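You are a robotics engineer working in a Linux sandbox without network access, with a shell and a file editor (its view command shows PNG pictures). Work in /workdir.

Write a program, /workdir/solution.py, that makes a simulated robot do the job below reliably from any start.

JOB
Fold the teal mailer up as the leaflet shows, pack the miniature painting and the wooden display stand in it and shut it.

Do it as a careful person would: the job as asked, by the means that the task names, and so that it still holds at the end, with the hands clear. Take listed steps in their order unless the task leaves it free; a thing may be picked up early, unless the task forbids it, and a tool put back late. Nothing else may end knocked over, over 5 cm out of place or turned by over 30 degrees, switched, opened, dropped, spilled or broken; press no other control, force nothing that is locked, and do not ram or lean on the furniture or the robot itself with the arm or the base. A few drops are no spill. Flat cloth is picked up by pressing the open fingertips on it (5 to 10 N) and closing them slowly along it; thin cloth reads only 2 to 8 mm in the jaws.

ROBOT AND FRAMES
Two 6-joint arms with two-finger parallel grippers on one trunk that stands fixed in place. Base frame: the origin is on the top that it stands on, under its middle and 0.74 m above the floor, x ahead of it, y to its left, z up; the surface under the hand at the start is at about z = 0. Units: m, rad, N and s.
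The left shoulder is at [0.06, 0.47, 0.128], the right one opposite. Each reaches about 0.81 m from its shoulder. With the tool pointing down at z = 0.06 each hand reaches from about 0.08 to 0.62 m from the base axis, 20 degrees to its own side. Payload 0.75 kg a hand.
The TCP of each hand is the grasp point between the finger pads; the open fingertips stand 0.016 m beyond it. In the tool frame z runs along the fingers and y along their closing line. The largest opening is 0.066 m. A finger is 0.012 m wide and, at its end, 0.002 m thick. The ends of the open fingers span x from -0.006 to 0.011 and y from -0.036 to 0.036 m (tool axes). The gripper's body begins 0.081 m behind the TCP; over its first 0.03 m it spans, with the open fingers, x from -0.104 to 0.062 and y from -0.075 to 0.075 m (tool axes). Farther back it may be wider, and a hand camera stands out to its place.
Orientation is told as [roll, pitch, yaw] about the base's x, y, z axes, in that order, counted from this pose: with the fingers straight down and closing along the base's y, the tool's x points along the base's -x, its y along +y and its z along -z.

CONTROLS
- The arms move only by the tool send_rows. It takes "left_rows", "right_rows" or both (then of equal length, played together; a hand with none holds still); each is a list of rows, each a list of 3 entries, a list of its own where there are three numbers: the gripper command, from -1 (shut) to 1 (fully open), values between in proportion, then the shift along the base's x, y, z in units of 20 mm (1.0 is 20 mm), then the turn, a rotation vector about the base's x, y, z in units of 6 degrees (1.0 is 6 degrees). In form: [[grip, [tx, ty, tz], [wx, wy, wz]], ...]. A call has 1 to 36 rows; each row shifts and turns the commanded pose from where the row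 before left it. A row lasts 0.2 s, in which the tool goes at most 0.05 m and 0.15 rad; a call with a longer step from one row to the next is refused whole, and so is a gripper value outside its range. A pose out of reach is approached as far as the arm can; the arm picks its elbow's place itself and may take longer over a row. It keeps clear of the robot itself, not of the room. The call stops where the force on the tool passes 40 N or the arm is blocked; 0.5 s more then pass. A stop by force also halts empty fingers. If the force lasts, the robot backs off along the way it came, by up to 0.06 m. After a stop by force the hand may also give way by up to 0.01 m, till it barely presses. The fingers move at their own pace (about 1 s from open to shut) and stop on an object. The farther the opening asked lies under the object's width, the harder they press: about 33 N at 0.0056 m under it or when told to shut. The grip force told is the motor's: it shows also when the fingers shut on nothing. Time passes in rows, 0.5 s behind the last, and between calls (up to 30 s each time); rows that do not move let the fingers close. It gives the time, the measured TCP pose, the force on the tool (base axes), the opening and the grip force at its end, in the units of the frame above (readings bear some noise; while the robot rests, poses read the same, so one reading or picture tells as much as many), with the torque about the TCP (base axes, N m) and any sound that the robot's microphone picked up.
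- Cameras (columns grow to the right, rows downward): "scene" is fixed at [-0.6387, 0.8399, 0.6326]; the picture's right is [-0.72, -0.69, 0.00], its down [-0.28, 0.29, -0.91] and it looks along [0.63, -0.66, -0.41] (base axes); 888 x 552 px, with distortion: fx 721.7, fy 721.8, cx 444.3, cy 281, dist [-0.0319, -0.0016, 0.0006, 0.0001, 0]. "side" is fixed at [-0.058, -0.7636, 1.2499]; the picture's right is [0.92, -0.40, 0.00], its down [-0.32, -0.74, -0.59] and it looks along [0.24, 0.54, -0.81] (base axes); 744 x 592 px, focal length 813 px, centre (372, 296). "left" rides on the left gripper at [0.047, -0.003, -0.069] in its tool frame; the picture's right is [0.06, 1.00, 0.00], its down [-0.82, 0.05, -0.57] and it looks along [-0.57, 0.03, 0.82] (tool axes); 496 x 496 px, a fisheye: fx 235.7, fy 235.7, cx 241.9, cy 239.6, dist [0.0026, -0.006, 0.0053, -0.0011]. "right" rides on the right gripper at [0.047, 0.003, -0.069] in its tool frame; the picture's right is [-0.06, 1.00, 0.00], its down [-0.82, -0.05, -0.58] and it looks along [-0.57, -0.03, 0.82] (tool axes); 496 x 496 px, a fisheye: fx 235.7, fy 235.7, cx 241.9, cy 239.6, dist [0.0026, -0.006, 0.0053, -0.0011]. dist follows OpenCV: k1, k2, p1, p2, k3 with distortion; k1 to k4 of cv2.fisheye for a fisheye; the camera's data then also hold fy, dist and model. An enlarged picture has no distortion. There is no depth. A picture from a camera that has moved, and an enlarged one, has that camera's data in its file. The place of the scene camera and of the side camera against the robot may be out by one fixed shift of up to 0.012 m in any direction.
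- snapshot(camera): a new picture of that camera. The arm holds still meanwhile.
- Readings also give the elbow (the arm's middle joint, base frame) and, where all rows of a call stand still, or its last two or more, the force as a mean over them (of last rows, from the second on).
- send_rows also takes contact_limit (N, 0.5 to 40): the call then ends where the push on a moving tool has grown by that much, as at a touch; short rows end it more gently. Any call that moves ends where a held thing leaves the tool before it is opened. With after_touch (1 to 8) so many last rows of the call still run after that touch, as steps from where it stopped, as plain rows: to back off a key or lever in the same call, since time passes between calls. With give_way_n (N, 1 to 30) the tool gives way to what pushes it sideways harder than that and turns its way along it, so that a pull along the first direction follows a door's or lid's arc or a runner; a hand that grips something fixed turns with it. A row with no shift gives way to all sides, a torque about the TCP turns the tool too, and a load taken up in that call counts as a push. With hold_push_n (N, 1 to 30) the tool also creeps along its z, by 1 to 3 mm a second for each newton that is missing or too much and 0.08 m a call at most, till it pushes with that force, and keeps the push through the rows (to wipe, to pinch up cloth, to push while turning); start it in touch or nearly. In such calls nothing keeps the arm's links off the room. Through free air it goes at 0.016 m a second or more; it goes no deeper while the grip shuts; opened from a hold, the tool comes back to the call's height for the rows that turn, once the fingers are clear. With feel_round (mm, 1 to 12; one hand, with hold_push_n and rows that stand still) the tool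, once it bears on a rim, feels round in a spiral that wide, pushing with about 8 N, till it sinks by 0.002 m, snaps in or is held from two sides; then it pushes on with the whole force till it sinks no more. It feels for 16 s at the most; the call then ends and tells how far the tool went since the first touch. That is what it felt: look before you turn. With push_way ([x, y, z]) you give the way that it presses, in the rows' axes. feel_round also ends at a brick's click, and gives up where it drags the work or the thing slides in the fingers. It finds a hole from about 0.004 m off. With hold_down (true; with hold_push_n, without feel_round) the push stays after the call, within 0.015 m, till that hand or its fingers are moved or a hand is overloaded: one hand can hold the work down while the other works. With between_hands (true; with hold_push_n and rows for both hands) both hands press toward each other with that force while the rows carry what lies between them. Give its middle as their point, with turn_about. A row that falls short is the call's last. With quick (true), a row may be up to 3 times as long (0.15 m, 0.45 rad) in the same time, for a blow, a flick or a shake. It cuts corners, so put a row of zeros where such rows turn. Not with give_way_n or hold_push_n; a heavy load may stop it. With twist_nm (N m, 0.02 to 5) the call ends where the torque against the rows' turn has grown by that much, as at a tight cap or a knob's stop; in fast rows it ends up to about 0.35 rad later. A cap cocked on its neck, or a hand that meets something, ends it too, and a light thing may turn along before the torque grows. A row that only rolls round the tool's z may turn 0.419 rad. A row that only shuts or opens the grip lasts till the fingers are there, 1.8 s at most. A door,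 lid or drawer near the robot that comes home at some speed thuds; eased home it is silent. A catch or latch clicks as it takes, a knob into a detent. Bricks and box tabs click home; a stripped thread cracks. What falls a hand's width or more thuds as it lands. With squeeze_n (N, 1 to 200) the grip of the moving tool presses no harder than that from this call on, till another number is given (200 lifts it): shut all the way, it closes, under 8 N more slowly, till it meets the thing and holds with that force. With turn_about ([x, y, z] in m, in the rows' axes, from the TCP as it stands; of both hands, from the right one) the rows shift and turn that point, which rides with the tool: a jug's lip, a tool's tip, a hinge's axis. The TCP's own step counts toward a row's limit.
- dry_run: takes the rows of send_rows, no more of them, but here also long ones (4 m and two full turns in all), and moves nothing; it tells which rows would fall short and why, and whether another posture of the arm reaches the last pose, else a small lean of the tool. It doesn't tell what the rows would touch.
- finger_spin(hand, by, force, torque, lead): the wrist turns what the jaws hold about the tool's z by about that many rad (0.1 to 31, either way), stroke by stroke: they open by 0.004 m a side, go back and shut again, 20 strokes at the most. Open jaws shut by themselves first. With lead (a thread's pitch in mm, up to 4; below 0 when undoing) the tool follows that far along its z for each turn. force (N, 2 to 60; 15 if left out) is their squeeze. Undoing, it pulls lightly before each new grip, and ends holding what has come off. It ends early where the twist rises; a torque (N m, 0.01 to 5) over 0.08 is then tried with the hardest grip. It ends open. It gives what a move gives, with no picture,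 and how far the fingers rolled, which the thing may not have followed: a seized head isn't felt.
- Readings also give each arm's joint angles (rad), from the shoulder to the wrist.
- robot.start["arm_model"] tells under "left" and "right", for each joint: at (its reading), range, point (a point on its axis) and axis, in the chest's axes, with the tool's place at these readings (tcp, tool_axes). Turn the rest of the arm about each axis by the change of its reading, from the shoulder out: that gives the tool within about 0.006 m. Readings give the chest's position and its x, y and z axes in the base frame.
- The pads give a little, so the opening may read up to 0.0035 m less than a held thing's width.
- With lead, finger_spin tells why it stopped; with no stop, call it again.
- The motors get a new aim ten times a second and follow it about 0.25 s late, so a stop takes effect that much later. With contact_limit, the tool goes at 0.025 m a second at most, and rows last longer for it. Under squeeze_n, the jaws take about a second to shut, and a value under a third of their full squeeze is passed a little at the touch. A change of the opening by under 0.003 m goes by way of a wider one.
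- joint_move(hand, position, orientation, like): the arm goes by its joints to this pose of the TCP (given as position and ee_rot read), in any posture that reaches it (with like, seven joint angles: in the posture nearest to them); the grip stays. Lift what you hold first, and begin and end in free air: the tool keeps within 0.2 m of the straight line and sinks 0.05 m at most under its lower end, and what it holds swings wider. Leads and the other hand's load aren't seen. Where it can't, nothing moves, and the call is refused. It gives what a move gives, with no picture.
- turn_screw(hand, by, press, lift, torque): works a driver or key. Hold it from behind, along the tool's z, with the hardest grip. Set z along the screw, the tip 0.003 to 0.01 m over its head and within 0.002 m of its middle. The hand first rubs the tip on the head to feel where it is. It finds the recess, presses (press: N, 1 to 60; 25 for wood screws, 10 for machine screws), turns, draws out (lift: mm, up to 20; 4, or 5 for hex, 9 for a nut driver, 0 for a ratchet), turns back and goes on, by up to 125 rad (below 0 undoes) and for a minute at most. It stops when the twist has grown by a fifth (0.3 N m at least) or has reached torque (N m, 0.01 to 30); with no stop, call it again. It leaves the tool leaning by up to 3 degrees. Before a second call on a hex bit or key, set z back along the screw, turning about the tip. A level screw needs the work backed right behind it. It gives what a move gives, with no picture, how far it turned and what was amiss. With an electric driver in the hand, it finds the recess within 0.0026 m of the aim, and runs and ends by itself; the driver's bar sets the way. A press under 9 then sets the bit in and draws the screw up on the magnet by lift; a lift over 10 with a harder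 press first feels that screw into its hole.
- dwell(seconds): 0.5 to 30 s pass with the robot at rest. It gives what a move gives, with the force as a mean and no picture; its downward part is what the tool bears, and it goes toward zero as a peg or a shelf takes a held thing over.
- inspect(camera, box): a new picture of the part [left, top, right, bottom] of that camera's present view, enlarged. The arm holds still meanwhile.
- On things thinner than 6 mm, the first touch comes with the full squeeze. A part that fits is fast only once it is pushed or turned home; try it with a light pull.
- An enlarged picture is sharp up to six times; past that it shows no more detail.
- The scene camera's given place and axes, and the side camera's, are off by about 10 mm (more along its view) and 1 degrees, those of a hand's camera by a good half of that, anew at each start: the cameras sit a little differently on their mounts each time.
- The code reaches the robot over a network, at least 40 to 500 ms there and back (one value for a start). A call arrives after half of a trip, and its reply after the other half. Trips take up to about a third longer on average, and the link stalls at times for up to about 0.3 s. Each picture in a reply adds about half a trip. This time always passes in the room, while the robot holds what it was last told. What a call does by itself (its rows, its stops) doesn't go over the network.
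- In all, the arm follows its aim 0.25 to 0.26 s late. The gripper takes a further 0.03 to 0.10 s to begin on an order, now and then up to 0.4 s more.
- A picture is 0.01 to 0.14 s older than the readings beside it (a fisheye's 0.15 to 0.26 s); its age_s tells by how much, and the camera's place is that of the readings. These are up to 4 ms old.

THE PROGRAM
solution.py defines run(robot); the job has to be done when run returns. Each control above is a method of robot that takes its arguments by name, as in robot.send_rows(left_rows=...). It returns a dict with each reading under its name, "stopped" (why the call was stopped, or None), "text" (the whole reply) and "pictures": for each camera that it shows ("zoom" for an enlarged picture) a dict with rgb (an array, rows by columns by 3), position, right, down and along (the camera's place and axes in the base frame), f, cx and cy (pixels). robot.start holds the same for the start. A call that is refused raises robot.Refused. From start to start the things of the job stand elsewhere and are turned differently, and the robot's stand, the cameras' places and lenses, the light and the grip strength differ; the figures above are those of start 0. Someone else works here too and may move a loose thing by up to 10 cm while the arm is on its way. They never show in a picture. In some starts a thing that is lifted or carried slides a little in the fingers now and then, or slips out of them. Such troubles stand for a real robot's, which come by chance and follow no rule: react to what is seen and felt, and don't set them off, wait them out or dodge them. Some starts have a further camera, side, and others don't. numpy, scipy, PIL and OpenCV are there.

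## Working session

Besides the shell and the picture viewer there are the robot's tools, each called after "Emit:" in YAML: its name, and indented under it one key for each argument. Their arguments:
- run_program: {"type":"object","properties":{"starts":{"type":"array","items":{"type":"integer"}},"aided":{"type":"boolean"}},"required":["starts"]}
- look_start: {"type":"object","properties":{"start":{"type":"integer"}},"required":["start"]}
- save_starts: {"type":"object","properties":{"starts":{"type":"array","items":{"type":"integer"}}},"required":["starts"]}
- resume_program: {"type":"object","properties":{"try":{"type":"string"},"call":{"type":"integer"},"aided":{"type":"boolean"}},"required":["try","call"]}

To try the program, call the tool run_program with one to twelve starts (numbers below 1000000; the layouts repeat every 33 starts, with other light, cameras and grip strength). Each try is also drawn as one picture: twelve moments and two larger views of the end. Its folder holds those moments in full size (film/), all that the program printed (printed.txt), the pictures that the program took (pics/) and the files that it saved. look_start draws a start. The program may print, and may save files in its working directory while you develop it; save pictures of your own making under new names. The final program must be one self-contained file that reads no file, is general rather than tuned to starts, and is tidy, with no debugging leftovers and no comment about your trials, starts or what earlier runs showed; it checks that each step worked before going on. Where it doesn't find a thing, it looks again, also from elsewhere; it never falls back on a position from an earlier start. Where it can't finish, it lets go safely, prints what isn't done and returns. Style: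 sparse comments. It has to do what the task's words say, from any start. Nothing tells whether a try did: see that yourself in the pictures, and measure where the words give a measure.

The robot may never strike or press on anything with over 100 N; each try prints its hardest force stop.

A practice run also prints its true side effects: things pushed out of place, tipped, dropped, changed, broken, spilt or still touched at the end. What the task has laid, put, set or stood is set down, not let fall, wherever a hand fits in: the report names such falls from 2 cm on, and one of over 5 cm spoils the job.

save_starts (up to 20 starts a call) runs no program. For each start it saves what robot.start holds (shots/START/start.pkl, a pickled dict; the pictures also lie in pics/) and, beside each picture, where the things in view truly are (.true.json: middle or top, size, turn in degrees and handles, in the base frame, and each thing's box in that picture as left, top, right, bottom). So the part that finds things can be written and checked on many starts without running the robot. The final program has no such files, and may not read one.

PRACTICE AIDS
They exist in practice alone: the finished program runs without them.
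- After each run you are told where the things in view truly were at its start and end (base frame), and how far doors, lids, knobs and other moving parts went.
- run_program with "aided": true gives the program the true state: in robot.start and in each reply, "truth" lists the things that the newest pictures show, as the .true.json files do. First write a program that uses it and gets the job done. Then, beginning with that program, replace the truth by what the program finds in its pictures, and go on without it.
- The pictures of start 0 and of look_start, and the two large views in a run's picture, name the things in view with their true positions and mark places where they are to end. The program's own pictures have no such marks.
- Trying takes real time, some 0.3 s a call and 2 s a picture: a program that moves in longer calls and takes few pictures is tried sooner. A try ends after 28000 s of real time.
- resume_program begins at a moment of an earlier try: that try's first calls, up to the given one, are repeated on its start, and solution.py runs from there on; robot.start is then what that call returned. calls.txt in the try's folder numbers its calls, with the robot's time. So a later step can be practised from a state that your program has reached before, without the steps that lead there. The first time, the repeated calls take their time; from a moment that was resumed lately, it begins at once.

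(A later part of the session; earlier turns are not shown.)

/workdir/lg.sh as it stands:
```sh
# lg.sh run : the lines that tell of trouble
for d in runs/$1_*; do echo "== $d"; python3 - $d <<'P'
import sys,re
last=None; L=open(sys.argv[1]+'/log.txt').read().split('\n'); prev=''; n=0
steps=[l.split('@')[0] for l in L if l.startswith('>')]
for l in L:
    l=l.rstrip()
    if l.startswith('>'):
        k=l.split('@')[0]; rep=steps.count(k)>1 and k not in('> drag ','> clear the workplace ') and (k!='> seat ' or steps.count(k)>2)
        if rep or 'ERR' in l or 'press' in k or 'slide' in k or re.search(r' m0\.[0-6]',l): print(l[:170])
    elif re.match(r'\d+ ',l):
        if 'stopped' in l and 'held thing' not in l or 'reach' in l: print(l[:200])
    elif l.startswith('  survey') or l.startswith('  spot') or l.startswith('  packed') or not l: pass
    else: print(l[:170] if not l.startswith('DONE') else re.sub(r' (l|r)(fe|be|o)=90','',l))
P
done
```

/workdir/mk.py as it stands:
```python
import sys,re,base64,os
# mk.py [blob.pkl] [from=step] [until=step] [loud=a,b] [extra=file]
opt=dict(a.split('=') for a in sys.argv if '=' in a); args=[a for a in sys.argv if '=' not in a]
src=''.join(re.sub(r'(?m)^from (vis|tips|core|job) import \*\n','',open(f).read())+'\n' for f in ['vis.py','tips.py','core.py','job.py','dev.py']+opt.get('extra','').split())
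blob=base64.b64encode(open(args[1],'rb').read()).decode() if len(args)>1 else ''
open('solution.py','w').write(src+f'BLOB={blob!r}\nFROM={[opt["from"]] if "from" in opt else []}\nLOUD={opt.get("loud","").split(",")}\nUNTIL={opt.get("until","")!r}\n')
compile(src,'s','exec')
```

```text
truly, parts that move: teal mailer lid turns from 90 (shut) to 0 (open) degrees: -0 at the start, -2.9 to 91 on the way, 90.9 at the end; teal mailer right outer wall turns from 90 (shut) to 0 (open) degrees: 0 at the start, 0 to 90.4 on the way, 89.6 at the end; teal mailer left lid wing turns from 90 (shut) to 0 (open) degrees: 0 at the start, 0 to 156.6 on the way, 91 at the end; teal mailer back wall turns from 90 (shut) to 0 (open) degrees: -0 at the start, -0.1 to 130.1 on the way, 91.1 at the end; teal mailer right wall top turns from 90 (shut) to 0 (open) degrees: 0 at the start, 0 to 98.2 on the way, 93.2 at the end; teal mailer right back ear turns from 90 (shut) to 0 (open) degrees: 0 at the start, 0 to 137.3 on the way, 89.6 at the end; teal mailer tuck flap turns from 90 (shut) to 0 (open) degrees: -0 at the start, -0 to 125.1 on the way, 88.7 at the end; teal mailer left back ear turns from 90 (shut) to 0 (open) degrees: 0 at the start, 0 to 139.9 on the way, 89.6 at the end

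start 248: the program ran to its end; ended at 1045 s after 463 calls; force stops 0; side effects: none; picture: runs/087_start248/film.png
truly, at the start (base frame, m): teal mailer middle [0.182, 0.095, 0.002], turned -63.0 degrees; miniature painting middle [0.249, 0.407, 0.008], turned -82.0 degrees; teal mailer inside top [0.185, 0.097, 0.003], turned -63.0 degrees; wooden display stand middle [0.095, -0.293, 0.008], turned -87.0 degrees; teal mailer right outer wall middle [0.245, -0.03, 0.002], turned to 0.0 degrees (shut 90.0, open 0.0); teal mailer right back ear middle [0.329, 0.019, 0.002], turned to 0.0 degrees (shut 90.0, open 0.0); teal mailer right wall top middle [0.261, -0.061, 0.002], turned to 0.0 degrees (shut 90.0, open 0.0); teal mailer right inner wall middle [0.276, -0.091, 0.002], turned to 0.0 degrees (shut 90.0, open 0.0); teal mailer right front ear middle [0.156, -0.069, 0.002], turned to -0.0 degrees (shut 90.0, open 0.0); teal mailer right lid wing middle [0.411, 0.076, 0.002], turned to 0.0 degrees (shut 90.0, open 0.0); teal mailer back wall middle [0.269, 0.14, 0.002], turned to -0.0 degrees (shut 90.0, open 0.0); teal mailer left lid wing middle [0.302, 0.291, 0.002], turned to 0.0 degrees (shut 90.0, open 0.0); teal mailer front wall middle [0.095, 0.051, 0.002], turned to 0.0 degrees (shut 90.0, open 0.0); teal mailer lid middle [0.355, 0.183, 0.002], turned to -0.0 degrees (shut 90.0, open 0.0); teal mailer left back ear middle [0.207, 0.259, 0.002], turned to 0.0 degrees (shut 90.0, open 0.0); orange colour block middle [0.338, -0.24, 0.008], turned -7.0 degrees
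truly, at the end (base frame, m): teal mailer middle [0.243, 0.048, 0.002], turned -90.0 degrees; miniature painting middle [0.244, 0.082, 0.011], turned 0.0 degrees; teal mailer inside top [0.247, 0.048, 0.003], turned -90.0 degrees; wooden display stand middle [0.243, 0.012, 0.011], turned 1.0 degrees; teal mailer left wall top middle [0.244, 0.153, 0.064], turned to 94.5 degrees (shut 90.0, open 0.0); teal mailer left front ear middle [0.206, 0.153, 0.033], turned to 89.6 degrees (shut 90.0, open 0.0); teal mailer left lid wing middle [0.243, 0.145, 0.039], turned to 89.3 degrees (shut 90.0, open 0.0); teal mailer left outer wall middle [0.244, 0.156, 0.033], turned to 89.6 degrees (shut 90.0, open 0.0); teal mailer left inner wall middle [0.244, 0.149, 0.033], turned to 84.8 degrees (shut 90.0, open 0.0); teal mailer left back ear middle [0.28, 0.153, 0.031], turned to 89.6 degrees (shut 90.0, open 0.0); teal mailer right wall top middle [0.243, -0.058, 0.064], turned to 93.6 degrees (shut 90.0, open 0.0); teal mailer lid middle [0.244, 0.048, 0.062], turned to 90.8 degrees (shut 90.0, open 0.0); teal mailer right front ear middle [0.205, -0.057, 0.033], turned to 89.6 degrees (shut 90.0, open 0.0); teal mailer front wall middle [0.175, 0.048, 0.033], turned to 86.9 degrees (shut 90.0, open 0.0); teal mailer tuck flap middle [0.179, 0.048, 0.032], turned to 88.8 degrees (shut 90.0, open 0.0); orange colour block middle [0.338, -0.24, 0.008], turned -7.0 degrees
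truly, parts that move: teal mailer right outer wall turns from 90 (shut) to 0 (open) degrees: 0 at the start, 0 to 90.4 on the way, 89.6 at the end; teal mailer right back ear turns from 90 (shut) to 0 (open) degrees: 0 at the start, -0.2 to 141.7 on the way, 89.6 at the end; teal mailer right wall top turns from 90 (shut) to 0 (open) degrees: 0 at the start, -0.1 to 98.2 on the way, 93.6 at the end; teal mailer right inner wall turns from 90 (shut) to 0 (open) degrees: 0 at the start, 0 to 110 on the way, 85.7 at the end; teal mailer right front ear turns from 90 (shut) to 0 (open) degrees: -0 at the start, -48.4 to 140 on the way, 89.6 at the end; teal mailer right lid wing turns from 90 (shut) to 0 (open) degrees: 0 at the start, 0 to 155.1 on the way, 89 at the end; teal mailer back wall turns from 90 (shut) to 0 (open) degrees: -0 at the start, -0.1 to 91.2 on the way, 91.2 at the end; teal mailer left lid wing turns from 90 (shut) to 0 (open) degrees: 0 at the start, 0 to 158 on the way, 89.3 at the end

start 249: the program ran to its end; ended at 1067 s after 489 calls; force stops 0; side effects: none; picture: runs/087_start249/film.png
truly, at the start (base frame, m): teal mailer middle [0.197, 0.084, 0.002], turned -84.0 degrees; miniature painting middle [0.463, 0.335, 0.008], turned -74.0 degrees; teal mailer inside top [0.201, 0.085, 0.003], turned -84.0 degrees; wooden display stand middle [0.215, -0.269, 0.008], turned -29.0 degrees; teal mailer right back ear middle [0.306, -0.04, 0.002], turned to 0.0 degrees (shut 90.0, open 0.0); teal mailer right lid wing middle [0.404, -0.016, 0.002], turned to 0.0 degrees (shut 90.0, open 0.0); teal mailer right wall top middle [0.214, -0.09, 0.002], turned to 0.0 degrees (shut 90.0, open 0.0); teal mailer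 right inner wall middle [0.218, -0.124, 0.002], turned to 0.0 degrees (shut 90.0, open 0.0); teal mailer right outer wall middle [0.211, -0.055, 0.002], turned to 0.0 degrees (shut 90.0, open 0.0); orange colour block middle [0.338, -0.24, 0.008], turned -7.0 degrees; teal mailer left lid wing middle [0.38, 0.224, 0.002], turned to 0.0 degrees (shut 90.0, open 0.0); teal mailer left back ear middle [0.279, 0.228, 0.002], turned to 0.0 degrees (shut 90.0, open 0.0); teal mailer back wall middle [0.294, 0.094, 0.002], turned to -0.0 degrees (shut 90.0, open 0.0); teal mailer lid middle [0.39, 0.104, 0.002], turned to -0.0 degrees (shut 90.0, open 0.0); teal mailer left outer wall middle [0.183, 0.224, 0.002], turned to 0.0 degrees (shut 90.0, open 0.0); teal mailer left wall top middle [0.179, 0.258, 0.002], turned to 0.0 degrees (shut 90.0, open 0.0)
truly, at the end (base frame, m): teal mailer middle [0.241, 0.045, 0.002], turned -87.0 degrees; miniature painting middle [0.239, 0.08, 0.011], turned 5.0 degrees; teal mailer inside top [0.245, 0.046, 0.003], turned -87.0 degrees; wooden display stand middle [0.247, 0.011, 0.011], turned -175.0 degrees; teal mailer left wall top middle [0.235, 0.15, 0.064], turned to 94.9 degrees (shut 90.0, open 0.0); teal mailer left front ear middle [0.197, 0.148, 0.033], turned to 89.6 degrees (shut 90.0, open 0.0); teal mailer left lid wing middle [0.235, 0.143, 0.039], turned to 88.4 degrees (shut 90.0, open 0.0); teal mailer left outer wall middle [0.235, 0.154, 0.033], turned to 89.6 degrees (shut 90.0, open 0.0); teal mailer left inner wall middle [0.235, 0.147, 0.033], turned to 85.2 degrees (shut 90.0, open 0.0); teal mailer left back ear middle [0.271, 0.152, 0.031], turned to 89.6 degrees (shut 90.0, open 0.0); teal mailer right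 wall top middle [0.247, -0.06, 0.064], turned to 94.0 degrees (shut 90.0, open 0.0); teal mailer lid middle [0.241, 0.045, 0.062], turned to 90.8 degrees (shut 90.0, open 0.0); teal mailer right front ear middle [0.209, -0.062, 0.033], turned to 89.6 degrees (shut 90.0, open 0.0); orange colour block middle [0.338, -0.24, 0.008], turned -7.0 degrees; teal mailer right outer wall middle [0.247, -0.063, 0.033], turned to 89.6 degrees (shut 90.0, open 0.0); teal mailer right lid wing middle [0.246, -0.052, 0.039], turned to 89.0 degrees (shut 90.0, open 0.0)
truly, parts that move: teal mailer right back ear turns from 90 (shut) to 0 (open) degrees: 0 at the start, -0.1 to 140.3 on the way, 89.6 at the end; teal mailer right lid wing turns from 90 (shut) to 0 (open) degrees: 0 at the start, -1.6 to 154.1 on the way, 89 at the end; teal mailer right wall top turns from 90 (shut) to 0 (open) degrees: 0 at the start, -0.1 to 99.5 on the way, 94 at the end; teal mailer right inner wall turns from 90 (shut) to 0 (open) degrees: 0 at the start, -0.1 to 110.5 on the way, 85.2 at the end; teal mailer right outer wall turns from 90 (shut) to 0 (open) degrees: 0 at the start, 0 to 90.4 on the way, 89.6 at the end; teal mailer left lid wing turns from 90 (shut) to 0 (open) degrees: 0 at the start, 0 to 157.8 on the way, 88.4 at the end; teal mailer left back ear turns from 90 (shut) to 0 (open) degrees: 0 at the start, 0 to 137 on the way, 89.6 at the end; teal mailer back wall turns from 90 (shut) to 0 (open) degrees: -0 at the start, -0.1 to 91.2 on the way, 91.2 at the end

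start 250: the program ran to its end; ended at 1023 s after 449 calls; force stops 0; side effects: none; picture: runs/087_start250/film.png
truly, at the start (base frame, m): teal mailer middle [0.14, 0.033, 0.002], turned -83.0 degrees; miniature painting middle [0.317, 0.462, 0.008], turned -65.0 degrees; teal mailer inside top [0.144, 0.034, 0.003], turned -83.0 degrees; wooden display stand middle [0.065, -0.286, 0.008], turned -4.0 degrees; teal mailer back wall middle [0.238, 0.045, 0.002], turned to -0.0 degrees (shut 90.0, open 0.0); teal mailer lid middle [0.333, 0.057, 0.002], turned to -0.0 degrees (shut 90.0, open 0.0); teal mailer right lid wing middle [0.35, -0.062, 0.002], turned to 0.0 degrees (shut 90.0, open 0.0); teal mailer right back ear middle [0.253, -0.089, 0.002], turned to 0.0 degrees (shut 90.0, open 0.0); teal mailer tuck flap middle [0.425, 0.069, 0.002], turned to -0.0 degrees (shut 90.0, open 0.0); teal mailer right outer wall middle [0.158, -0.106, 0.002], turned to 0.0 degrees (shut 90.0, open 0.0); teal mailer right wall top middle [0.162, -0.14, 0.002], turned to 0.0 degrees (shut 90.0, open 0.0); teal mailer left lid wing middle [0.32, 0.177, 0.002], turned to 0.0 degrees (shut 90.0, open 0.0); teal mailer left back ear middle [0.22, 0.179, 0.002], turned to 0.0 degrees (shut 90.0, open 0.0); teal mailer right inner wall middle [0.166, -0.174, 0.002], turned to 0.0 degrees (shut 90.0, open 0.0); orange colour block middle [0.288, -0.24, 0.008], turned -7.0 degrees; teal mailer left outer wall middle [0.123, 0.172, 0.002], turned to 0.0 degrees (shut 90.0, open 0.0)
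truly, at the end (base frame, m): teal mailer middle [0.235, 0.043, 0.002], turned -94.0 degrees; miniature painting middle [0.237, 0.078, 0.011], turned -2.0 degrees; teal mailer inside top [0.239, 0.043, 0.003], turned -94.0 degrees; wooden display stand middle [0.234, 0.009, 0.011], turned 176.0 degrees; teal mailer left wall top middle [0.242, 0.148, 0.064], turned to 94.8 degrees (shut 90.0, open 0.0); teal mailer left front ear middle [0.204, 0.151, 0.034], turned to 89.6 degrees (shut 90.0, open 0.0); teal mailer left lid wing middle [0.241, 0.14, 0.039], turned to 89.0 degrees (shut 90.0, open 0.0); teal mailer left outer wall middle [0.242, 0.151, 0.033], turned to 89.6 degrees (shut 90.0, open 0.0); teal mailer left inner wall middle [0.242, 0.144, 0.033], turned to 84.5 degrees (shut 90.0, open 0.0); teal mailer right wall top middle [0.228, -0.062, 0.064], turned to 92.7 degrees (shut 90.0, open 0.0); orange colour block middle [0.288, -0.24, 0.008], turned -7.0 degrees; teal mailer left back ear middle [0.278, 0.146, 0.031], turned to 89.6 degrees (shut 90.0, open 0.0); teal mailer right front ear middle [0.19, -0.059, 0.033], turned to 89.6 degrees (shut 90.0, open 0.0); teal mailer lid middle [0.236, 0.043, 0.062], turned to 90.8 degrees (shut 90.0, open 0.0); teal mailer right outer wall middle [0.228, -0.065, 0.033], turned to 89.6 degrees (shut 90.0, open 0.0); teal mailer right lid wing middle [0.228, -0.054, 0.039], turned to 89.0 degrees (shut 90.0, open 0.0)
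truly, parts that move: teal mailer back wall turns from 90 (shut) to 0 (open) degrees: -0 at the start, -0.1 to 91.2 on the way, 91.2 at the end; teal mailer lid turns from 90 (shut) to 0 (open) degrees: -0 at the start, -2.1 to 90.8 on the way, 90.8 at the end; teal mailer right lid wing turns from 90 (shut) to 0 (open) degrees: 0 at the start, 0 to 154.9 on the way, 89 at the end; teal mailer right back ear turns from 90 (shut) to 0 (open) degrees: 0 at the start, -0.2 to 141.8 on the way, 89.5 at the end; teal mailer tuck flap turns from 90 (shut) to 0 (open) degrees: -0 at the start, -0 to 125.5 on the way, 88.7 at the end; teal mailer right outer wall turns from 90 (shut) to 0 (open) degrees: 0 at the start, -0.5 to 90.4 on the way, 89.6 at the end; teal mailer right wall top turns from 90 (shut) to 0 (open) degrees: 0 at the start, -0.1 to 99.2 on the way, 92.7 at the end; teal mailer left lid wing turns from 90 (shut) to 0 (open) degrees: 0 at the start, 0 to 154.8 on the way, 89 at the end

start 251: the program ran to its end; ended at 1099 s after 488 calls; force stops 0; side effects: none; picture: runs/087_start251/film.png
truly, at the start (base frame, m): teal mailer middle [0.17, -0.038, 0.002], turned -74.0 degrees; miniature painting middle [0.236, 0.222, 0.008], turned -22.0 degrees; teal mailer inside top [0.174, -0.037, 0.003], turned -74.0 degrees; wooden display stand middle [0.076, -0.289, 0.008], turned -6.0 degrees; leaflet middle [0.533, -0.412, 0.133], turned -93.0 degrees; orange colour block middle [0.338, -0.34, 0.008], turned -7.0 degrees; teal mailer back wall middle [0.264, -0.01, 0.002], turned to -0.0 degrees (shut 90.0, open 0.0); teal mailer left lid wing middle [0.324, 0.133, 0.002], turned to 0.0 degrees (shut 90.0, open 0.0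); teal mailer left back ear middle [0.225, 0.119, 0.002], turned to 0.0 degrees (shut 90.0, open 0.0); teal mailer lid middle [0.357, 0.017, 0.002], turned to -0.0 degrees (shut 90.0, open 0.0); teal mailer left outer wall middle [0.131, 0.096, 0.002], turned to 0.0 degrees (shut 90.0, open 0.0); teal mailer tuck flap middle [0.446, 0.043, 0.002], turned to -0.0 degrees (shut 90.0, open 0.0); teal mailer left wall top middle [0.121, 0.13, 0.002], turned to 0.0 degrees (shut 90.0, open 0.0); teal mailer right inner wall middle [0.228, -0.239, 0.002], turned to 0.0 degrees (shut 90.0, open 0.0); teal mailer right lid wing middle [0.392, -0.099, 0.002], turned to 0.0 degrees (shut 90.0, open 0.0); teal mailer left inner wall middle [0.111, 0.163, 0.002], turned to 0.0 degrees (shut 90.0, open 0.0)
truly, at the end (base frame, m): teal mailer middle [0.245, 0.015, 0.002], turned -92.0 degrees; miniature painting middle [0.244, 0.051, 0.011], turned 0.0 degrees; teal mailer inside top [0.249, 0.015, 0.003], turned -92.0 degrees; wooden display stand middle [0.245, -0.02, 0.011], turned 178.0 degrees; teal mailer left wall top middle [0.248, 0.12, 0.064], turned to 94.0 degrees (shut 90.0, open 0.0); teal mailer right wall top middle [0.242, -0.09, 0.064], turned to 93.8 degrees (shut 90.0, open 0.0); teal mailer left front ear middle [0.21, 0.121, 0.033], turned to 89.6 degrees (shut 90.0, open 0.0); teal mailer right front ear middle [0.203, -0.089, 0.033], turned to 89.6 degrees (shut 90.0, open 0.0); teal mailer left outer wall middle [0.248, 0.124, 0.033], turned to 89.6 degrees (shut 90.0, open 0.0); teal mailer left lid wing middle [0.247, 0.113, 0.039], turned to 88.9 degrees (shut 90.0, open 0.0); teal mailer left inner wall middle [0.248, 0.117, 0.033], turned to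 85.5 degrees (shut 90.0, open 0.0); teal mailer right outer wall middle [0.242, -0.093, 0.033], turned to 89.6 degrees (shut 90.0, open 0.0); teal mailer right lid wing middle [0.242, -0.082, 0.039], turned to 89.0 degrees (shut 90.0, open 0.0); teal mailer right inner wall middle [0.242, -0.086, 0.033], turned to 85.6 degrees (shut 90.0, open 0.0); teal mailer left back ear middle [0.284, 0.119, 0.031], turned to 89.6 degrees (shut 90.0, open 0.0); orange colour block middle [0.338, -0.34, 0.008], turned -7.0 degrees
truly, parts that move: teal mailer back wall turns from 90 (shut) to 0 (open) degrees: -0 at the start, -0.1 to 131.4 on the way, 91.2 at the end; teal mailer left lid wing turns from 90 (shut) to 0 (open) degrees: 0 at the start, 0 to 157.3 on the way, 88.9 at the end; teal mailer left back ear turns from 90 (shut) to 0 (open) degrees: 0 at the start, 0 to 139.9 on the way, 89.6 at the end; teal mailer lid turns from 90 (shut) to 0 (open) degrees: -0 at the start, -1.1 to 90.9 on the way, 90.8 at the end; teal mailer left outer wall turns from 90 (shut) to 0 (open) degrees: 0 at the start, 0 to 90.4 on the way, 89.6 at the end; teal mailer tuck flap turns from 90 (shut) to 0 (open) degrees: -0 at the start, -0 to 124.5 on the way, 88.7 at the end; teal mailer left wall top turns from 90 (shut) to 0 (open) degrees: 0 at the start, 0 to 99.3 on the way, 94 at the end; teal mailer right inner wall turns from 90 (shut) to 0 (open) degrees: 0 at the start, 0 to 109 on the way, 85.6 at the end

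start 252: the program ran to its end; ended at 1091 s after 491 calls; force stops 0; side effects: none; picture: runs/087_start252/film.png
truly, at the start (base frame, m): teal mailer middle [0.165, 0.068, 0.002], turned -67.0 degrees; miniature painting middle [0.392, 0.443, 0.008], turned -167.0 degrees; teal mailer inside top [0.169, 0.07, 0.003], turned -67.0 degrees; wooden display stand middle [0.051, -0.308, 0.008], turned 8.0 degrees; teal mailer right back ear middle [0.307, -0.018, 0.002], turned to 0.0 degrees (shut 90.0, open 0.0); teal mailer right outer wall middle [0.22, -0.061, 0.002], turned to 0.0 degrees (shut 90.0, open 0.0); teal mailer right wall top middle [0.234, -0.093, 0.002], turned to 0.0 degrees (shut 90.0, open 0.0); teal mailer right lid wing middle [0.393, 0.034, 0.002], turned to 0.0 degrees (shut 90.0, open 0.0); teal mailer back wall middle [0.255, 0.107, 0.002], turned to -0.0 degrees (shut 90.0, open 0.0); teal mailer right inner wall middle [0.247, -0.124, 0.002], turned to 0.0 degrees (shut 90.0, open 0.0); teal mailer lid middle [0.344, 0.144, 0.002], turned to -0.0 degrees (shut 90.0, open 0.0); teal mailer left lid wing middle [0.298, 0.256, 0.002], turned to 0.0 degrees (shut 90.0, open 0.0); teal mailer right front ear middle [0.129, -0.094, 0.002], turned to -0.0 degrees (shut 90.0, open 0.0); teal mailer front wall middle [0.075, 0.03, 0.002], turned to 0.0 degrees (shut 90.0, open 0.0); teal mailer tuck flap middle [0.429, 0.181, 0.002], turned to -0.0 degrees (shut 90.0, open 0.0); teal mailer left back ear middle [0.201, 0.23, 0.002], turned to 0.0 degrees (shut 90.0, open 0.0)
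truly, at the end (base frame, m): teal mailer middle [0.249, 0.036, 0.002], turned -92.0 degrees; miniature painting middle [0.252, 0.073, 0.011], turned -1.0 degrees; teal mailer inside top [0.253, 0.036, 0.003], turned -92.0 degrees; wooden display stand middle [0.251, 0.0, 0.011], turned 179.0 degrees; teal mailer left wall top middle [0.252, 0.141, 0.064], turned to 93.5 degrees (shut 90.0, open 0.0); teal mailer left front ear middle [0.214, 0.142, 0.033], turned to 89.6 degrees (shut 90.0, open 0.0); teal mailer left lid wing middle [0.251, 0.133, 0.039], turned to 89.9 degrees (shut 90.0, open 0.0); teal mailer left outer wall middle [0.252, 0.145, 0.033], turned to 89.6 degrees (shut 90.0, open 0.0); teal mailer left inner wall middle [0.252, 0.138, 0.033], turned to 85.8 degrees (shut 90.0, open 0.0); teal mailer right wall top middle [0.246, -0.069, 0.064], turned to 94.2 degrees (shut 90.0, open 0.0); teal mailer left back ear middle [0.288, 0.14, 0.031], turned to 89.6 degrees (shut 90.0, open 0.0); teal mailer right front ear middle [0.208, -0.068, 0.033], turned to 89.6 degrees (shut 90.0, open 0.0); teal mailer right outer wall middle [0.246, -0.072, 0.033], turned to 89.6 degrees (shut 90.0, open 0.0); teal mailer lid middle [0.249, 0.036, 0.062], turned to 90.8 degrees (shut 90.0, open 0.0); teal mailer right lid wing middle [0.246, -0.061, 0.039], turned to 89.0 degrees (shut 90.0, open 0.0); orange colour block middle [0.338, -0.24, 0.008], turned -7.0 degrees
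truly, parts that move: teal mailer right back ear turns from 90 (shut) to 0 (open) degrees: 0 at the start, -0.2 to 142.1 on the way, 89.6 at the end; teal mailer right outer wall turns from 90 (shut) to 0 (open) degrees: 0 at the start, 0 to 90.4 on the way, 89.6 at the end; teal mailer right wall top turns from 90 (shut) to 0 (open) degrees: 0 at the start, 0 to 99.5 on the way, 94.2 at the end; teal mailer right lid wing turns from 90 (shut) to 0 (open) degrees: 0 at the start, 0 to 157.3 on the way, 89 at the end; teal mailer back wall turns from 90 (shut) to 0 (open) degrees: -0 at the start, -0.1 to 91.2 on the way, 91.2 at the end; teal mailer right inner wall turns from 90 (shut) to 0 (open) degrees: 0 at the start, 0 to 109.6 on the way, 85.1 at the end; teal mailer lid turns from 90 (shut) to 0 (open) degrees: -0 at the start, -4.1 to 90.8 on the way, 90.8 at the end; teal mailer left lid wing turns from 90 (shut) to 0 (open) degrees: 0 at the start, 0 to 156.4 on the way, 89.9 at the end

start 253: the program ran to its end; ended at 1029 s after 461 calls; force stops 0; side effects: none; picture: runs/087_start253/film.png
truly, at the start (base frame, m): teal mailer middle [0.147, -0.036, 0.002], turned -95.0 degrees; miniature painting middle [0.334, 0.332, 0.008], turned -100.0 degrees; teal mailer inside top [0.151, -0.037, 0.003], turned -95.0 degrees; wooden display stand middle [0.272, -0.412, 0.008], turned 119.0 degrees; teal mailer left lid wing middle [0.352, 0.067, 0.002], turned to 0.0 degrees (shut 90.0, open 0.0); teal mailer left back ear middle [0.254, 0.09, 0.002], turned to 0.0 degrees (shut 90.0, open 0.0); teal mailer lid middle [0.34, -0.053, 0.002], turned to -0.0 degrees (shut 90.0, open 0.0); teal mailer back wall middle [0.244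, -0.045, 0.002], turned to -0.0 degrees (shut 90.0, open 0.0); teal mailer tuck flap middle [0.433, -0.061, 0.002], turned to -0.0 degrees (shut 90.0, open 0.0); teal mailer left outer wall middle [0.158, 0.103, 0.002], turned to 0.0 degrees (shut 90.0, open 0.0); teal mailer left wall top middle [0.161, 0.138, 0.002], turned to 0.0 degrees (shut 90.0, open 0.0); teal mailer left inner wall middle [0.164, 0.172, 0.002], turned to 0.0 degrees (shut 90.0, open 0.0); blue colour block middle [0.538, 0.17, 0.008], turned -177.0 degrees; teal mailer right lid wing middle [0.332, -0.173, 0.002], turned to 0.0 degrees (shut 90.0, open 0.0); teal mailer right back ear middle [0.232, -0.179, 0.002], turned to 0.0 degrees (shut 90.0, open 0.0); orange colour block middle [0.338, -0.29, 0.008], turned -7.0 degrees
truly, at the end (base frame, m): teal mailer middle [0.247, -0.002, 0.002], turned -93.0 degrees; miniature painting middle [0.249, 0.033, 0.011], turned -3.0 degrees; teal mailer inside top [0.251, -0.003, 0.003], turned -93.0 degrees; wooden display stand middle [0.246, -0.036, 0.011], turned -4.0 degrees; teal mailer right wall top middle [0.242, -0.108, 0.064], turned to 94.4 degrees (shut 90.0, open 0.0); teal mailer left wall top middle [0.252, 0.103, 0.064], turned to 93.9 degrees (shut 90.0, open 0.0); teal mailer left front ear middle [0.213, 0.104, 0.033], turned to 89.6 degrees (shut 90.0, open 0.0); teal mailer right front ear middle [0.204, -0.106, 0.033], turned to 89.6 degrees (shut 90.0, open 0.0); teal mailer right outer wall middle [0.242, -0.111, 0.033], turned to 89.6 degrees (shut 90.0, open 0.0); teal mailer right lid wing middle [0.242, -0.1, 0.039], turned to 89.0 degrees (shut 90.0, open 0.0); teal mailer left outer wall middle [0.252, 0.106, 0.033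], turned to 89.6 degrees (shut 90.0, open 0.0); teal mailer left lid wing middle [0.251, 0.095, 0.039], turned to 89.1 degrees (shut 90.0, open 0.0); teal mailer right inner wall middle [0.242, -0.104, 0.033], turned to 85.0 degrees (shut 90.0, open 0.0); teal mailer left inner wall middle [0.251, 0.099, 0.033], turned to 85.5 degrees (shut 90.0, open 0.0); teal mailer right back ear middle [0.278, -0.109, 0.031], turned to 89.6 degrees (shut 90.0, open 0.0); teal mailer left back ear middle [0.287, 0.101, 0.031], turned to 89.6 degrees (shut 90.0, open 0.0)
truly, parts that move: teal mailer left lid wing turns from 90 (shut) to 0 (open) degrees: 0 at the start, 0 to 156.3 on the way, 89.1 at the end; teal mailer left back ear turns from 90 (shut) to 0 (open) degrees: 0 at the start, 0 to 137.1 on the way, 89.6 at the end; teal mailer lid turns from 90 (shut) to 0 (open) degrees: -0 at the start, -2.9 to 90.8 on the way, 90.8 at the end; teal mailer back wall turns from 90 (shut) to 0 (open) degrees: -0 at the start, -0.1 to 131.7 on the way, 91.2 at the end; teal mailer tuck flap turns from 90 (shut) to 0 (open) degrees: -0 at the start, -0 to 121.6 on the way, 88.8 at the end; teal mailer left outer wall turns from 90 (shut) to 0 (open) degrees: 0 at the start, 0 to 90.4 on the way, 89.6 at the end; teal mailer left wall top turns from 90 (shut) to 0 (open) degrees: 0 at the start, 0 to 98.1 on the way, 93.9 at the end; teal mailer left inner wall turns from 90 (shut) to 0 (open) degrees: 0 at the start, 0 to 109.3 on the way, 85.5 at the end

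start 237: the program ran to its end; ended at 1020 s after 489 calls; force stops 0; side effects: none; picture: runs/087_start237/film.png
truly, at the start (base frame, m): teal mailer middle [0.204, 0.03, 0.002], turned -68.0 degrees; miniature painting middle [0.344, 0.318, 0.008], turned -21.0 degrees; teal mailer inside top [0.207, 0.031, 0.003], turned -68.0 degrees; wooden display stand middle [0.133, -0.251, 0.008], turned 138.0 degrees; teal mailer left lid wing middle [0.34, 0.216, 0.002], turned to 0.0 degrees (shut 90.0, open 0.0); teal mailer left back ear middle [0.243, 0.191, 0.002], turned to 0.0 degrees (shut 90.0, open 0.0); teal mailer lid middle [0.384, 0.103, 0.002], turned to -0.0 degrees (shut 90.0, open 0.0); teal mailer back wall middle [0.295, 0.067, 0.002], turned to -0.0 degrees (shut 90.0, open 0.0); teal mailer right outer wall middle [0.257, -0.1, 0.002], turned to 0.0 degrees (shut 90.0, open 0.0); teal mailer right back ear middle [0.344, -0.058, 0.002], turned to 0.0 degrees (shut 90.0, open 0.0); teal mailer right wall top middle [0.27, -0.132, 0.002], turned to 0.0 degrees (shut 90.0, open 0.0); teal mailer right inner wall middle [0.283, -0.164, 0.002], turned to 0.0 degrees (shut 90.0, open 0.0); teal mailer left outer wall middle [0.151, 0.16, 0.002], turned to 0.0 degrees (shut 90.0, open 0.0); teal mailer tuck flap middle [0.47, 0.138, 0.002], turned to -0.0 degrees (shut 90.0, open 0.0); teal mailer right front ear middle [0.165, -0.131, 0.002], turned to -0.0 degrees (shut 90.0, open 0.0); teal mailer left wall top middle [0.138, 0.192, 0.002], turned to 0.0 degrees (shut 90.0, open 0.0)
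truly, at the end (base frame, m): teal mailer middle [0.24, 0.04, 0.002], turned -91.0 degrees; miniature painting middle [0.24, 0.076, 0.011], turned -1.0 degrees; teal mailer inside top [0.244, 0.04, 0.003], turned -91.0 degrees; wooden display stand middle [0.24, 0.003, 0.011], turned -1.0 degrees; teal mailer left wall top middle [0.241, 0.145, 0.064], turned to 94.4 degrees (shut 90.0, open 0.0); teal mailer left front ear middle [0.203, 0.145, 0.033], turned to 89.6 degrees (shut 90.0, open 0.0); teal mailer left lid wing middle [0.24, 0.137, 0.039], turned to 89.0 degrees (shut 90.0, open 0.0); teal mailer left outer wall middle [0.241, 0.148, 0.033], turned to 89.6 degrees (shut 90.0, open 0.0); teal mailer left inner wall middle [0.241, 0.141, 0.033], turned to 85.0 degrees (shut 90.0, open 0.0); teal mailer right wall top middle [0.239, -0.065, 0.064], turned to 93.4 degrees (shut 90.0, open 0.0); teal mailer left back ear middle [0.277, 0.145, 0.031], turned to 89.6 degrees (shut 90.0, open 0.0); teal mailer lid middle [0.24, 0.04, 0.062], turned to 90.8 degrees (shut 90.0, open 0.0); teal mailer right front ear middle [0.201, -0.065, 0.033], turned to 89.6 degrees (shut 90.0, open 0.0); teal mailer right outer wall middle [0.239, -0.069, 0.033], turned to 89.6 degrees (shut 90.0, open 0.0); teal mailer right lid wing middle [0.238, -0.058, 0.039], turned to 89.0 degrees (shut 90.0, open 0.0); teal mailer right inner wall middle [0.239, -0.062, 0.033], turned to 85.9 degrees (shut 90.0, open 0.0)
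truly, parts that move: teal mailer left lid wing turns from 90 (shut) to 0 (open) degrees: 0 at the start, 0 to 152.8 on the way, 89 at the end; teal mailer left back ear turns from 90 (shut) to 0 (open) degrees: 0 at the start, 0 to 143.6 on the way, 89.6 at the end; teal mailer lid turns from 90 (shut) to 0 (open) degrees: -0 at the start, -1 to 90.8 on the way, 90.8 at the end; teal mailer back wall turns from 90 (shut) to 0 (open) degrees: -0 at the start, -0.1 to 91.2 on the way, 91.2 at the end; teal mailer right outer wall turns from 90 (shut) to 0 (open) degrees: 0 at the start, -0.7 to 90.4 on the way, 89.6 at the end; teal mailer right back ear turns from 90 (shut) to 0 (open) degrees: 0 at the start, -0.1 to 143.6 on the way, 89.6 at the end; teal mailer right wall top turns from 90 (shut) to 0 (open) degrees: 0 at the start, 0 to 99.1 on the way, 93.4 at the end; teal mailer right inner wall turns from 90 (shut) to 0 (open) degrees: 0 at the start, 0 to 110.4 on the way, 85.9 at the end
```

```bash
cd /workdir && cut -c1-190 runs/087_start241/log.txt | head -90
```

```text
cal 24 [158.   3.  -3.] [-6.9  3.6  0.3] sights [2.4 0.5] [2.2 0.2]
  survey painting [434. 265. -21.] [-11.   8.  -3.]
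  survey display stand [ 146. -337. -123.] [-2.  4.  3.]
> clear the workplace @36 M=158,3,2,-3,t0   
> pry up the left wing @54 lw=22 M=158,-1,2,-4,t0   
> lift the lid @70 B=33 lw=29 M=158,-2,2,-5,t0   
> drag @87 B=30 M=242,6,2,-6,t0   
> raise the front wall @103 F=23 B=32 Lid=8 lw=28 ro=1 rw=1 M=244,8,2,-7,t0   
> fold up the back wall @120 B=70 Lid=9 lw=27 ro=0 rw=0   
> fold up the front wall @139 F=88 lfe=-23 rfe=-23 M=245,9,2,-7,t0   
> fold in the left ears @167 F=79 B=63 Lid=8 lfe=74 lbe=76 M=244,4,2,-7,t0   
> fold in the right ears @196 F=78 B=62 lfe=73 rfe=79 rbe=78 M=243,5,2,-6,t0   
> raise the left wall @211 F=88 lfe=84 lo=45 lt=1 li=1 ro=1 M=246,7,2,-6,t0   
225 L[2 83 73] e[1 -7 25] F[-12 17 31] w40.0 F=85 B=57 Lid=44 lfe=165 lbe=113 lo=94 lt=33 li=44 lw=54 rbe=77 ro=0 rw=2 M=217,3,2,-8,t0 
227 L[3 80 73] e[3 -12 45] F[2 1 5] w37.5 B=59 Lid=42 lfe=156 lbe=117 lt=38 li=43 M=218,2,2,-8,t0 stopped in row 3 (left hand): the force on the tool passed its limit at 42 
Backing off: a hand was stopped on its way.
> roll in the left wall @236 B=65 Lid=22 lfe=98 lbe=76 lo=59 lt=22 li=25 lw=44 rfe=78 M=217,2,2,-8,t0  {lfe: -14, lt: 16, li: -16, lw: -15} 
237 L[-74 99 97] e[-1 1 1] F[0 0 2] w33.2 B=64 lo=55 li=26 lw=42 
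238 L[-69 61 45] e[0 -1 -2] F[0 3 0] w33.2 lo=47 lt=21 li=24 
239 L[-69 61 46] e[0 -1 -1] F[-1 2 0] w2.3 F=86 M=219,2,2,-8,t0 
240 L[-70 63 46] e[0 1 -1] F[-1 3 0] w2.3 M=248,12,2,-5,t0 
241 L[-72 105 107] e[2 -1 -1] F[2 -4 -1] w36.3  
> slide_box @246 rw=1  {lfe: -14, lt: 16, li: -17, lw: -4} 
263 L[1 89 34] e[1 -6 19] F[-1 1 4] w33.2 B=79 Lid=32 lfe=93 lbe=89 lo=89 lt=35 li=109 lw=129 M=244,8,2,-5,t0 stopped in row 3 (left hand): the force on the tool passed its limit at 43 
Backing off: a hand was stopped on its way.
> roll in the left wall @272 Lid=21 lbe=85 lo=73 lt=32 li=78 lw=98 ro=1 M=238,7,2,-3,t0  {lfe: -10, lbe: -8, lt: 49, li: -56, lw: -60} 
287 L[1 88 37] e[1 -7 22] F[-1 1 -1] w35.0 B=78 Lid=31 lfe=94 lbe=90 lo=89 lt=31 li=109 lw=110 ro=0 rw=0 M=234,2,2,-5,t0 stopped in row 3 (left hand): the force on the tool passed its limit 
Backing off: a hand was stopped on its way.
> roll in the left wall @296 B=79 Lid=21 lbe=86 lo=74 li=78 lw=94 M=230,0,2,-3,t0  {lfe: -11, lbe: -8, lt: 51, li: -55, lw: -56} 
310 L[0 85 47] e[0 -6 20] F[-10 18 28] w38.4 F=85 B=76 Lid=34 lfe=102 lbe=93 lo=91 lt=23 li=101 lw=126 M=223,-4,2,-5,t0 
311 L[1 86 47] e[1 -8 32] F[0 1 6] w35.7 Lid=32 lfe=98 lbe=90 lo=90 li=106 lw=113 M=224,-5,2,-5,t0 stopped in row 3 (left hand): the force on the tool passed its limit at 44 
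Backing off: a hand was stopped on its way.
> roll in the left wall @320 B=77 Lid=20 lfe=97 lbe=85 lo=75 lt=30 li=78 lw=95 M=219,-7,2,-3,t0  {lfe: -15, lbe: -9, lt: 49, li: -47, lw: -55} m0.72
> slide_box @330 F=82 B=67 Lid=18 lbe=76 lo=61 lt=27 li=68 lw=88 M=262,10,2,-10,t0  {lfe: -15, lo: 14, lt: 52, li: -39, lw: -41} m0.70
344 L[-3 72 60] e[-3 -19 32] F[-13 8 35] w42.6 F=71 B=71 Lid=35 lfe=150 lbe=144 lo=103 lt=11 li=79 lw=133 M=247,9,2,-12,t0 
345 L[-2 72 61] e[-2 -22 46] F[0 -2 4] w54.8 F=70 Lid=33 lfe=143 lo=102 lt=21 li=69 lw=129 M=248,8,2,-12,t0 stopped in row 2 (left hand): the force on the tool passed its limit at 48 
Backing off: a hand was stopped on its way.
> roll in the left wall @354 F=71 B=69 Lid=21 lfe=98 lbe=83 lo=68 lt=25 li=67 lw=85 rw=1 M=242,7,2,-14,t0  {lfe: -15, lbe: -6, lo: -4, lt: 42, li: -38, lw: -37} m0.71
368 L[3 71 63] e[3 -21 36] F[-12 6 30] w40.1 F=70 B=68 Lid=34 lfe=142 lbe=136 lo=102 lt=3 li=85 lw=154 M=214,7,3,-12,t1 
369 L[3 70 63] e[3 -24 48] F[-1 1 1] w53.1 B=69 Lid=30 lfe=139 lbe=139 lt=15 li=73 lw=150 M=215,5,2,-11,t0 stopped in row 3 (left hand): the force on the tool passed its limit at 59 
Backing off: a hand was stopped on its way.
> roll in the left wall @378 B=66 Lid=21 lfe=98 lbe=83 lo=67 lt=16 li=72 lw=88 M=209,6,2,-13,t0  {lfe: -14, lt: 47, li: -52, lw: -36} 
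    Job.achieve(b, what, *a, **k); b.what = 'seat'; b.count = 0
    ~~~~~~~~~~~^^^^^^^^^^^^^^^^^^
  File "solution.py", line 1352, in achieve
    raise Stuck(f'it did not work to {what}')
<run_path>.Stuck: it did not work to roll in the left wall

F=70 B=66 Lid=21 lfe=98 lbe=83 lo=67 lt=16 li=72 lw=88 rfe=78 rbe=77 rw=1 M=209,6,2,-13,t0
```

```bash
cd /workdir && bash lg.sh 087 | grep -v "^2[2-9][0-9] L\|^3[0-9][0-9] L" | sed -n '22,80p'; grep -h "roll in the left" runs/08[3467]_*/log.txt | cut -c1-120 | head -50; python3 mk.py loud=roll_in,raise_the_left until=roll_in_the_right
```

```text
> slide_box @330 F=82 B=67 Lid=18 lbe=76 lo=61 lt=27 li=68 lw=88 M=262,10,2,-10,t0  {lfe: -15, lo: 14, lt: 52, li: -39, lw: -41} m0.70
Backing off: a hand was stopped on its way.
> roll in the left wall @354 F=71 B=69 Lid=21 lfe=98 lbe=83 lo=68 lt=25 li=67 lw=85 rw=1 M=242,7,2,-14,t0  {lfe: -15, lbe: -6, lo: -4, lt: 42, li: -38, lw: -37} m0.71
Backing off: a hand was stopped on its way.
> roll in the left wall @378 B=66 Lid=21 lfe=98 lbe=83 lo=67 lt=16 li=72 lw=88 M=209,6,2,-13,t0  {lfe: -14, lt: 47, li: -52, lw: -36}
    Job.achieve(b, what, *a, **k); b.what = 'seat'; b.count = 0
    ~~~~~~~~~~~^^^^^^^^^^^^^^^^^^
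  File "solution.py", line 1352, in achieve
    raise Stuck(f'it did not work to {what}')
<run_path>.Stuck: it did not work to roll in the left wall
F=70 B=66 Lid=21 lfe=98 lbe=83 lo=67 lt=16 li=72 lw=88 rfe=78 rbe=77 rw=1 M=209,6,2,-13,t0
== runs/087_start247
cal 25 [205. -46.  29.] [ 8.8  0.5 -0. ] sights [2.1 0.4] [3.4 0.5]
  aside display stand [ 213. -343.  177.] [240.  14.   0.]
> seat @303 lt=93 li=86  {lt: -12, li: 12}
> seat @359 rt=90 ri=89 M=234,2,2,3,t0  {lt: -12, li: 11, rt: -9, ri: 9}
> seat @375   {lt: -11, li: 11, rt: -11, ri: 11}
> seat @391 Lid=0 li=87 rt=91 ri=89 M=236,4,2,3,t0  {lt: -11, li: 11, rt: -10, ri: 9}
The right tabs were not heard to click home, but the wall stands.
> slide_box @526 M=233,14,2,-4,t0  {lt: -11, li: 11, rt: -13, ri: 12}
> tuck the lid in @547   {lt: -12, li: 13, rt: -13, ri: 12}
> tuck the lid in @567 Lid=91 T=89  {lt: -12, li: 13, rt: -13, ri: 12}
DONE 1372.0 F=88 B=91 Lid=91 T=89 lt=94 li=85 lw=91 rt=93 ri=86 rw=89 M=233,14,2,-4,t0
== runs/087_start248
6 L[57 162 61] e[17 -8 11] F[-1 -3 0] w65.9 R[38 -168 50] e[-2 2 0] F[4 1 -2] w66.1 M=182,95,2,27,t0  left hand out of reach, approached as far as the arm can: row 2 (row 2: the arm would meet the rob
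cal 25 [182.  95.  27.] [-0.5  2.8 -0.2] sights [0.3 0.2] [1.5 0.3]
DONE 1044.5 F=87 B=91 Lid=91 T=89 lt=94 li=85 lw=89 rt=94 ri=86 rw=89 M=243,48,2,0,t0
== runs/087_start249
cal 24 [197.  84.   6.] [ 2.9  0.2 -0.5] sights [0.5 0.2] [0.8 0.1]
  aside display stand [ 217. -309.    0.] [240.  44.   0.]
DONE 1067.3 F=87 B=91 Lid=91 T=89 lt=95 li=85 lw=88 rt=94 ri=85 rw=89 M=241,45,2,3,t0
== runs/087_start250
cal 24 [140.  33.   7.] [ 6.4 -1.7 -0.4] sights [0.8 0.3] [0.9 0.4]
DONE 1023.1 F=87 B=91 Lid=91 T=89 lt=95 li=84 lw=89 rt=93 ri=86 rw=89 M=235,43,2,-4,t0
== runs/087_start251
cal 25 [170. -38.  16.] [-2.3 -2.3  0.7] sights [1.5 0.7] [1.3 0.3]
  aside painting [346. 312. -39.] [240.  14.   0.]
DONE 1099.1 F=87 B=91 Lid=91 T=89 lt=94 li=86 lw=89 rt=94 ri=86 rw=89 M=245,15,2,-2,t0
== runs/087_start252
6 L[57 164 58] e[17 -6 8] F[-2 -2 0] w66.0 R[38 -169 51] e[-2 1 1] F[4 2 -2] w65.9 M=165,68,2,23,t0  left hand out of reach, approached as far as the arm can: row 3 (row 3: the arm would meet the robo
cal 25 [165.  68.  23.] [-5.5 -0.8  0.2] sights [0.5 0.2] [1.1 0.1]
  drawn display stand [  42. -242.    8.]
DONE 1090.4 F=87 B=91 Lid=91 T=89 lt=94 li=86 lw=90 rt=94 ri=85 rw=89 M=249,36,2,-2,t0
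== runs/087_start253
cal 24 [147. -36.  -5.] [ 3.9 -1.2 -0. ] sights [1.8 0.4] [0.2 0.2]
> pry up the left wing @49 M=147,1,2,0,t0
> pry up the left wing @68
DONE 1029.4 F=87 B=91 Lid=91 T=89 lt=94 li=86 lw=89 rt=94 ri=85 rw=89 M=247,-2,2,-3,t0
> roll in the left wall @238 B=90 Lid=1 lt=81 li=98 M=232,42,2,-3,t0  {lt: -40} 
> roll in the left wall @254 F=87 B=90 Lid=1 lfe=90 lbe=90 lo=90 lt=80 li=100 lw=19 M=254,-11,2,2,t0   
> roll in the left wall @255 Lid=1 lt=81 li=99 M=246,38,2,-6,t0   
> roll in the left wall @264 Lid=1 li=98 rbe=79 M=245,46,2,-5,t0   
> roll in the left wall @250 Lid=2 lt=81 li=98 M=246,43,2,-4,t0  {lt: -36} 
> roll in the left wall @279 Lid=1 li=98 M=239,9,2,-3,t0   
> roll in the left wall @303 Lid=6 lt=81 li=98 M=241,30,2,-3,t0  {lt: -36, li: -5} 
> roll in the left wall @326 Lid=1 M=249,40,2,-7,t0   
> roll in the left wall @284 Lid=1 M=245,2,2,-6,t0  {li: 6} 
> roll in the left wall @236 B=91 Lid=1 M=246,44,2,-7,t0  {li: 7} 
> roll in the left wall @328 Lid=1 M=240,17,2,-5,t0  {li: 6} 
> roll in the left wall @266 Lid=1 lt=81 li=98 M=232,5,2,1,t0  {li: 7} 
> roll in the left wall @250 Lid=1 M=245,4,2,-7,t0   
> roll in the left wall @248 Lid=1 li=98 M=257,38,2,-4,t0  {lt: -35} 
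> roll in the left wall @338 Lid=1 lt=81 li=99 rbe=78 M=239,4,2,-4,t0   
> roll in the left wall @265 Lid=1 lt=81 li=98 M=231,7,2,2,t0  {lt: -39, li: -8} 
> roll in the left wall @236 F=87 B=90 Lid=1 lfe=90 lbe=90 lo=90 lt=80 li=99 lw=21 M=230,8,2,1,t0  {li: 6} 
> roll in the left wall @279 B=90 Lid=1 lt=81 li=98 M=236,37,2,3,t0  {lt: -39} 
> roll in the left wall @240 Lid=1 lt=81 li=99 ro=0 M=226,18,2,-6,t0  {li: 7} 
> roll in the left wall @259 Lid=1 M=231,6,2,1,t0   
> roll in the left wall @297 Lid=1 lt=81 li=98 ro=0 M=235,43,2,4,t0  {lt: -34} 
> roll in the left wall @249 Lid=1 lt=82 li=97 ro=0 M=237,38,2,-4,t0  {lt: -26, li: 7} 
> roll in the left wall @298 F=86 B=89 Lid=7 lfe=90 lbe=90 lo=90 lt=80 li=99 M=245,2,2,-8,t0  {li: 6} 
> roll in the left wall @282 Lid=1 lt=82 li=98 M=244,4,2,1,t0  {li: 7} 
> roll in the left wall @268 Lid=1 M=231,55,2,0,t0  {lt: -35} 
> roll in the left wall @266 Lid=1 li=99 M=233,15,2,-7,t0  {li: 7} 
> roll in the left wall @238 F=86 B=91 Lid=1 lfe=90 lbe=90 lo=90 lt=80 li=99 lw=19 M=231,20,2,-2,t0   
> roll in the left wall @295 Lid=1 li=98 M=230,41,2,1,t0  {lt: -34} 
> roll in the left wall @294 B=91 Lid=1 M=243,35,2,2,t0  {lt: -33} 
> roll in the left wall @280 Lid=1 M=247,45,2,1,t0  {lt: -35} 
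> roll in the left wall @236 B=65 Lid=22 lfe=98 lbe=76 lo=59 lt=22 li=25 lw=44 rfe=78 M=217,2,2,-8,t0  {lfe: -14, lt: 16
> roll in the left wall @272 Lid=21 lbe=85 lo=73 lt=32 li=78 lw=98 ro=1 M=238,7,2,-3,t0  {lfe: -10, lbe: -8, lt: 49, li:
> roll in the left wall @296 B=79 Lid=21 lbe=86 lo=74 li=78 lw=94 M=230,0,2,-3,t0  {lfe: -11, lbe: -8, lt: 51, li: -55, 
> roll in the left wall @320 B=77 Lid=20 lfe=97 lbe=85 lo=75 lt=30 li=78 lw=95 M=219,-7,2,-3,t0  {lfe: -15, lbe: -9, lt:
> roll in the left wall @354 F=71 B=69 Lid=21 lfe=98 lbe=83 lo=68 lt=25 li=67 lw=85 rw=1 M=242,7,2,-14,t0  {lfe: -15, lb
> roll in the left wall @378 B=66 Lid=21 lfe=98 lbe=83 lo=67 lt=16 li=72 lw=88 M=209,6,2,-13,t0  {lfe: -14, lt: 47, li: 
<run_path>.Stuck: it did not work to roll in the left wall
> roll in the left wall @292 Lid=1 li=99 M=236,-1,2,2,t0  {li: 6} 
> roll in the left wall @252 Lid=2 M=240,34,2,1,t0  {lt: -37} 
> roll in the left wall @272 B=91 Lid=1 lt=82 li=98 M=239,39,2,1,t0  {lt: -31} 
> roll in the left wall @240 Lid=1 lt=81 li=98 M=227,40,2,-3,t0  {lt: -36, li: -6} 
> roll in the left wall @278 B=91 Lid=1 lt=78 li=101 ro=1 M=242,11,2,-4,t0   
> roll in the left wall @278 B=91 Lid=2 lt=81 li=98 M=248,33,2,-3,t0   
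> roll in the left wall @251 Lid=1 M=241,3,2,-5,t0  {li: 7} 
```

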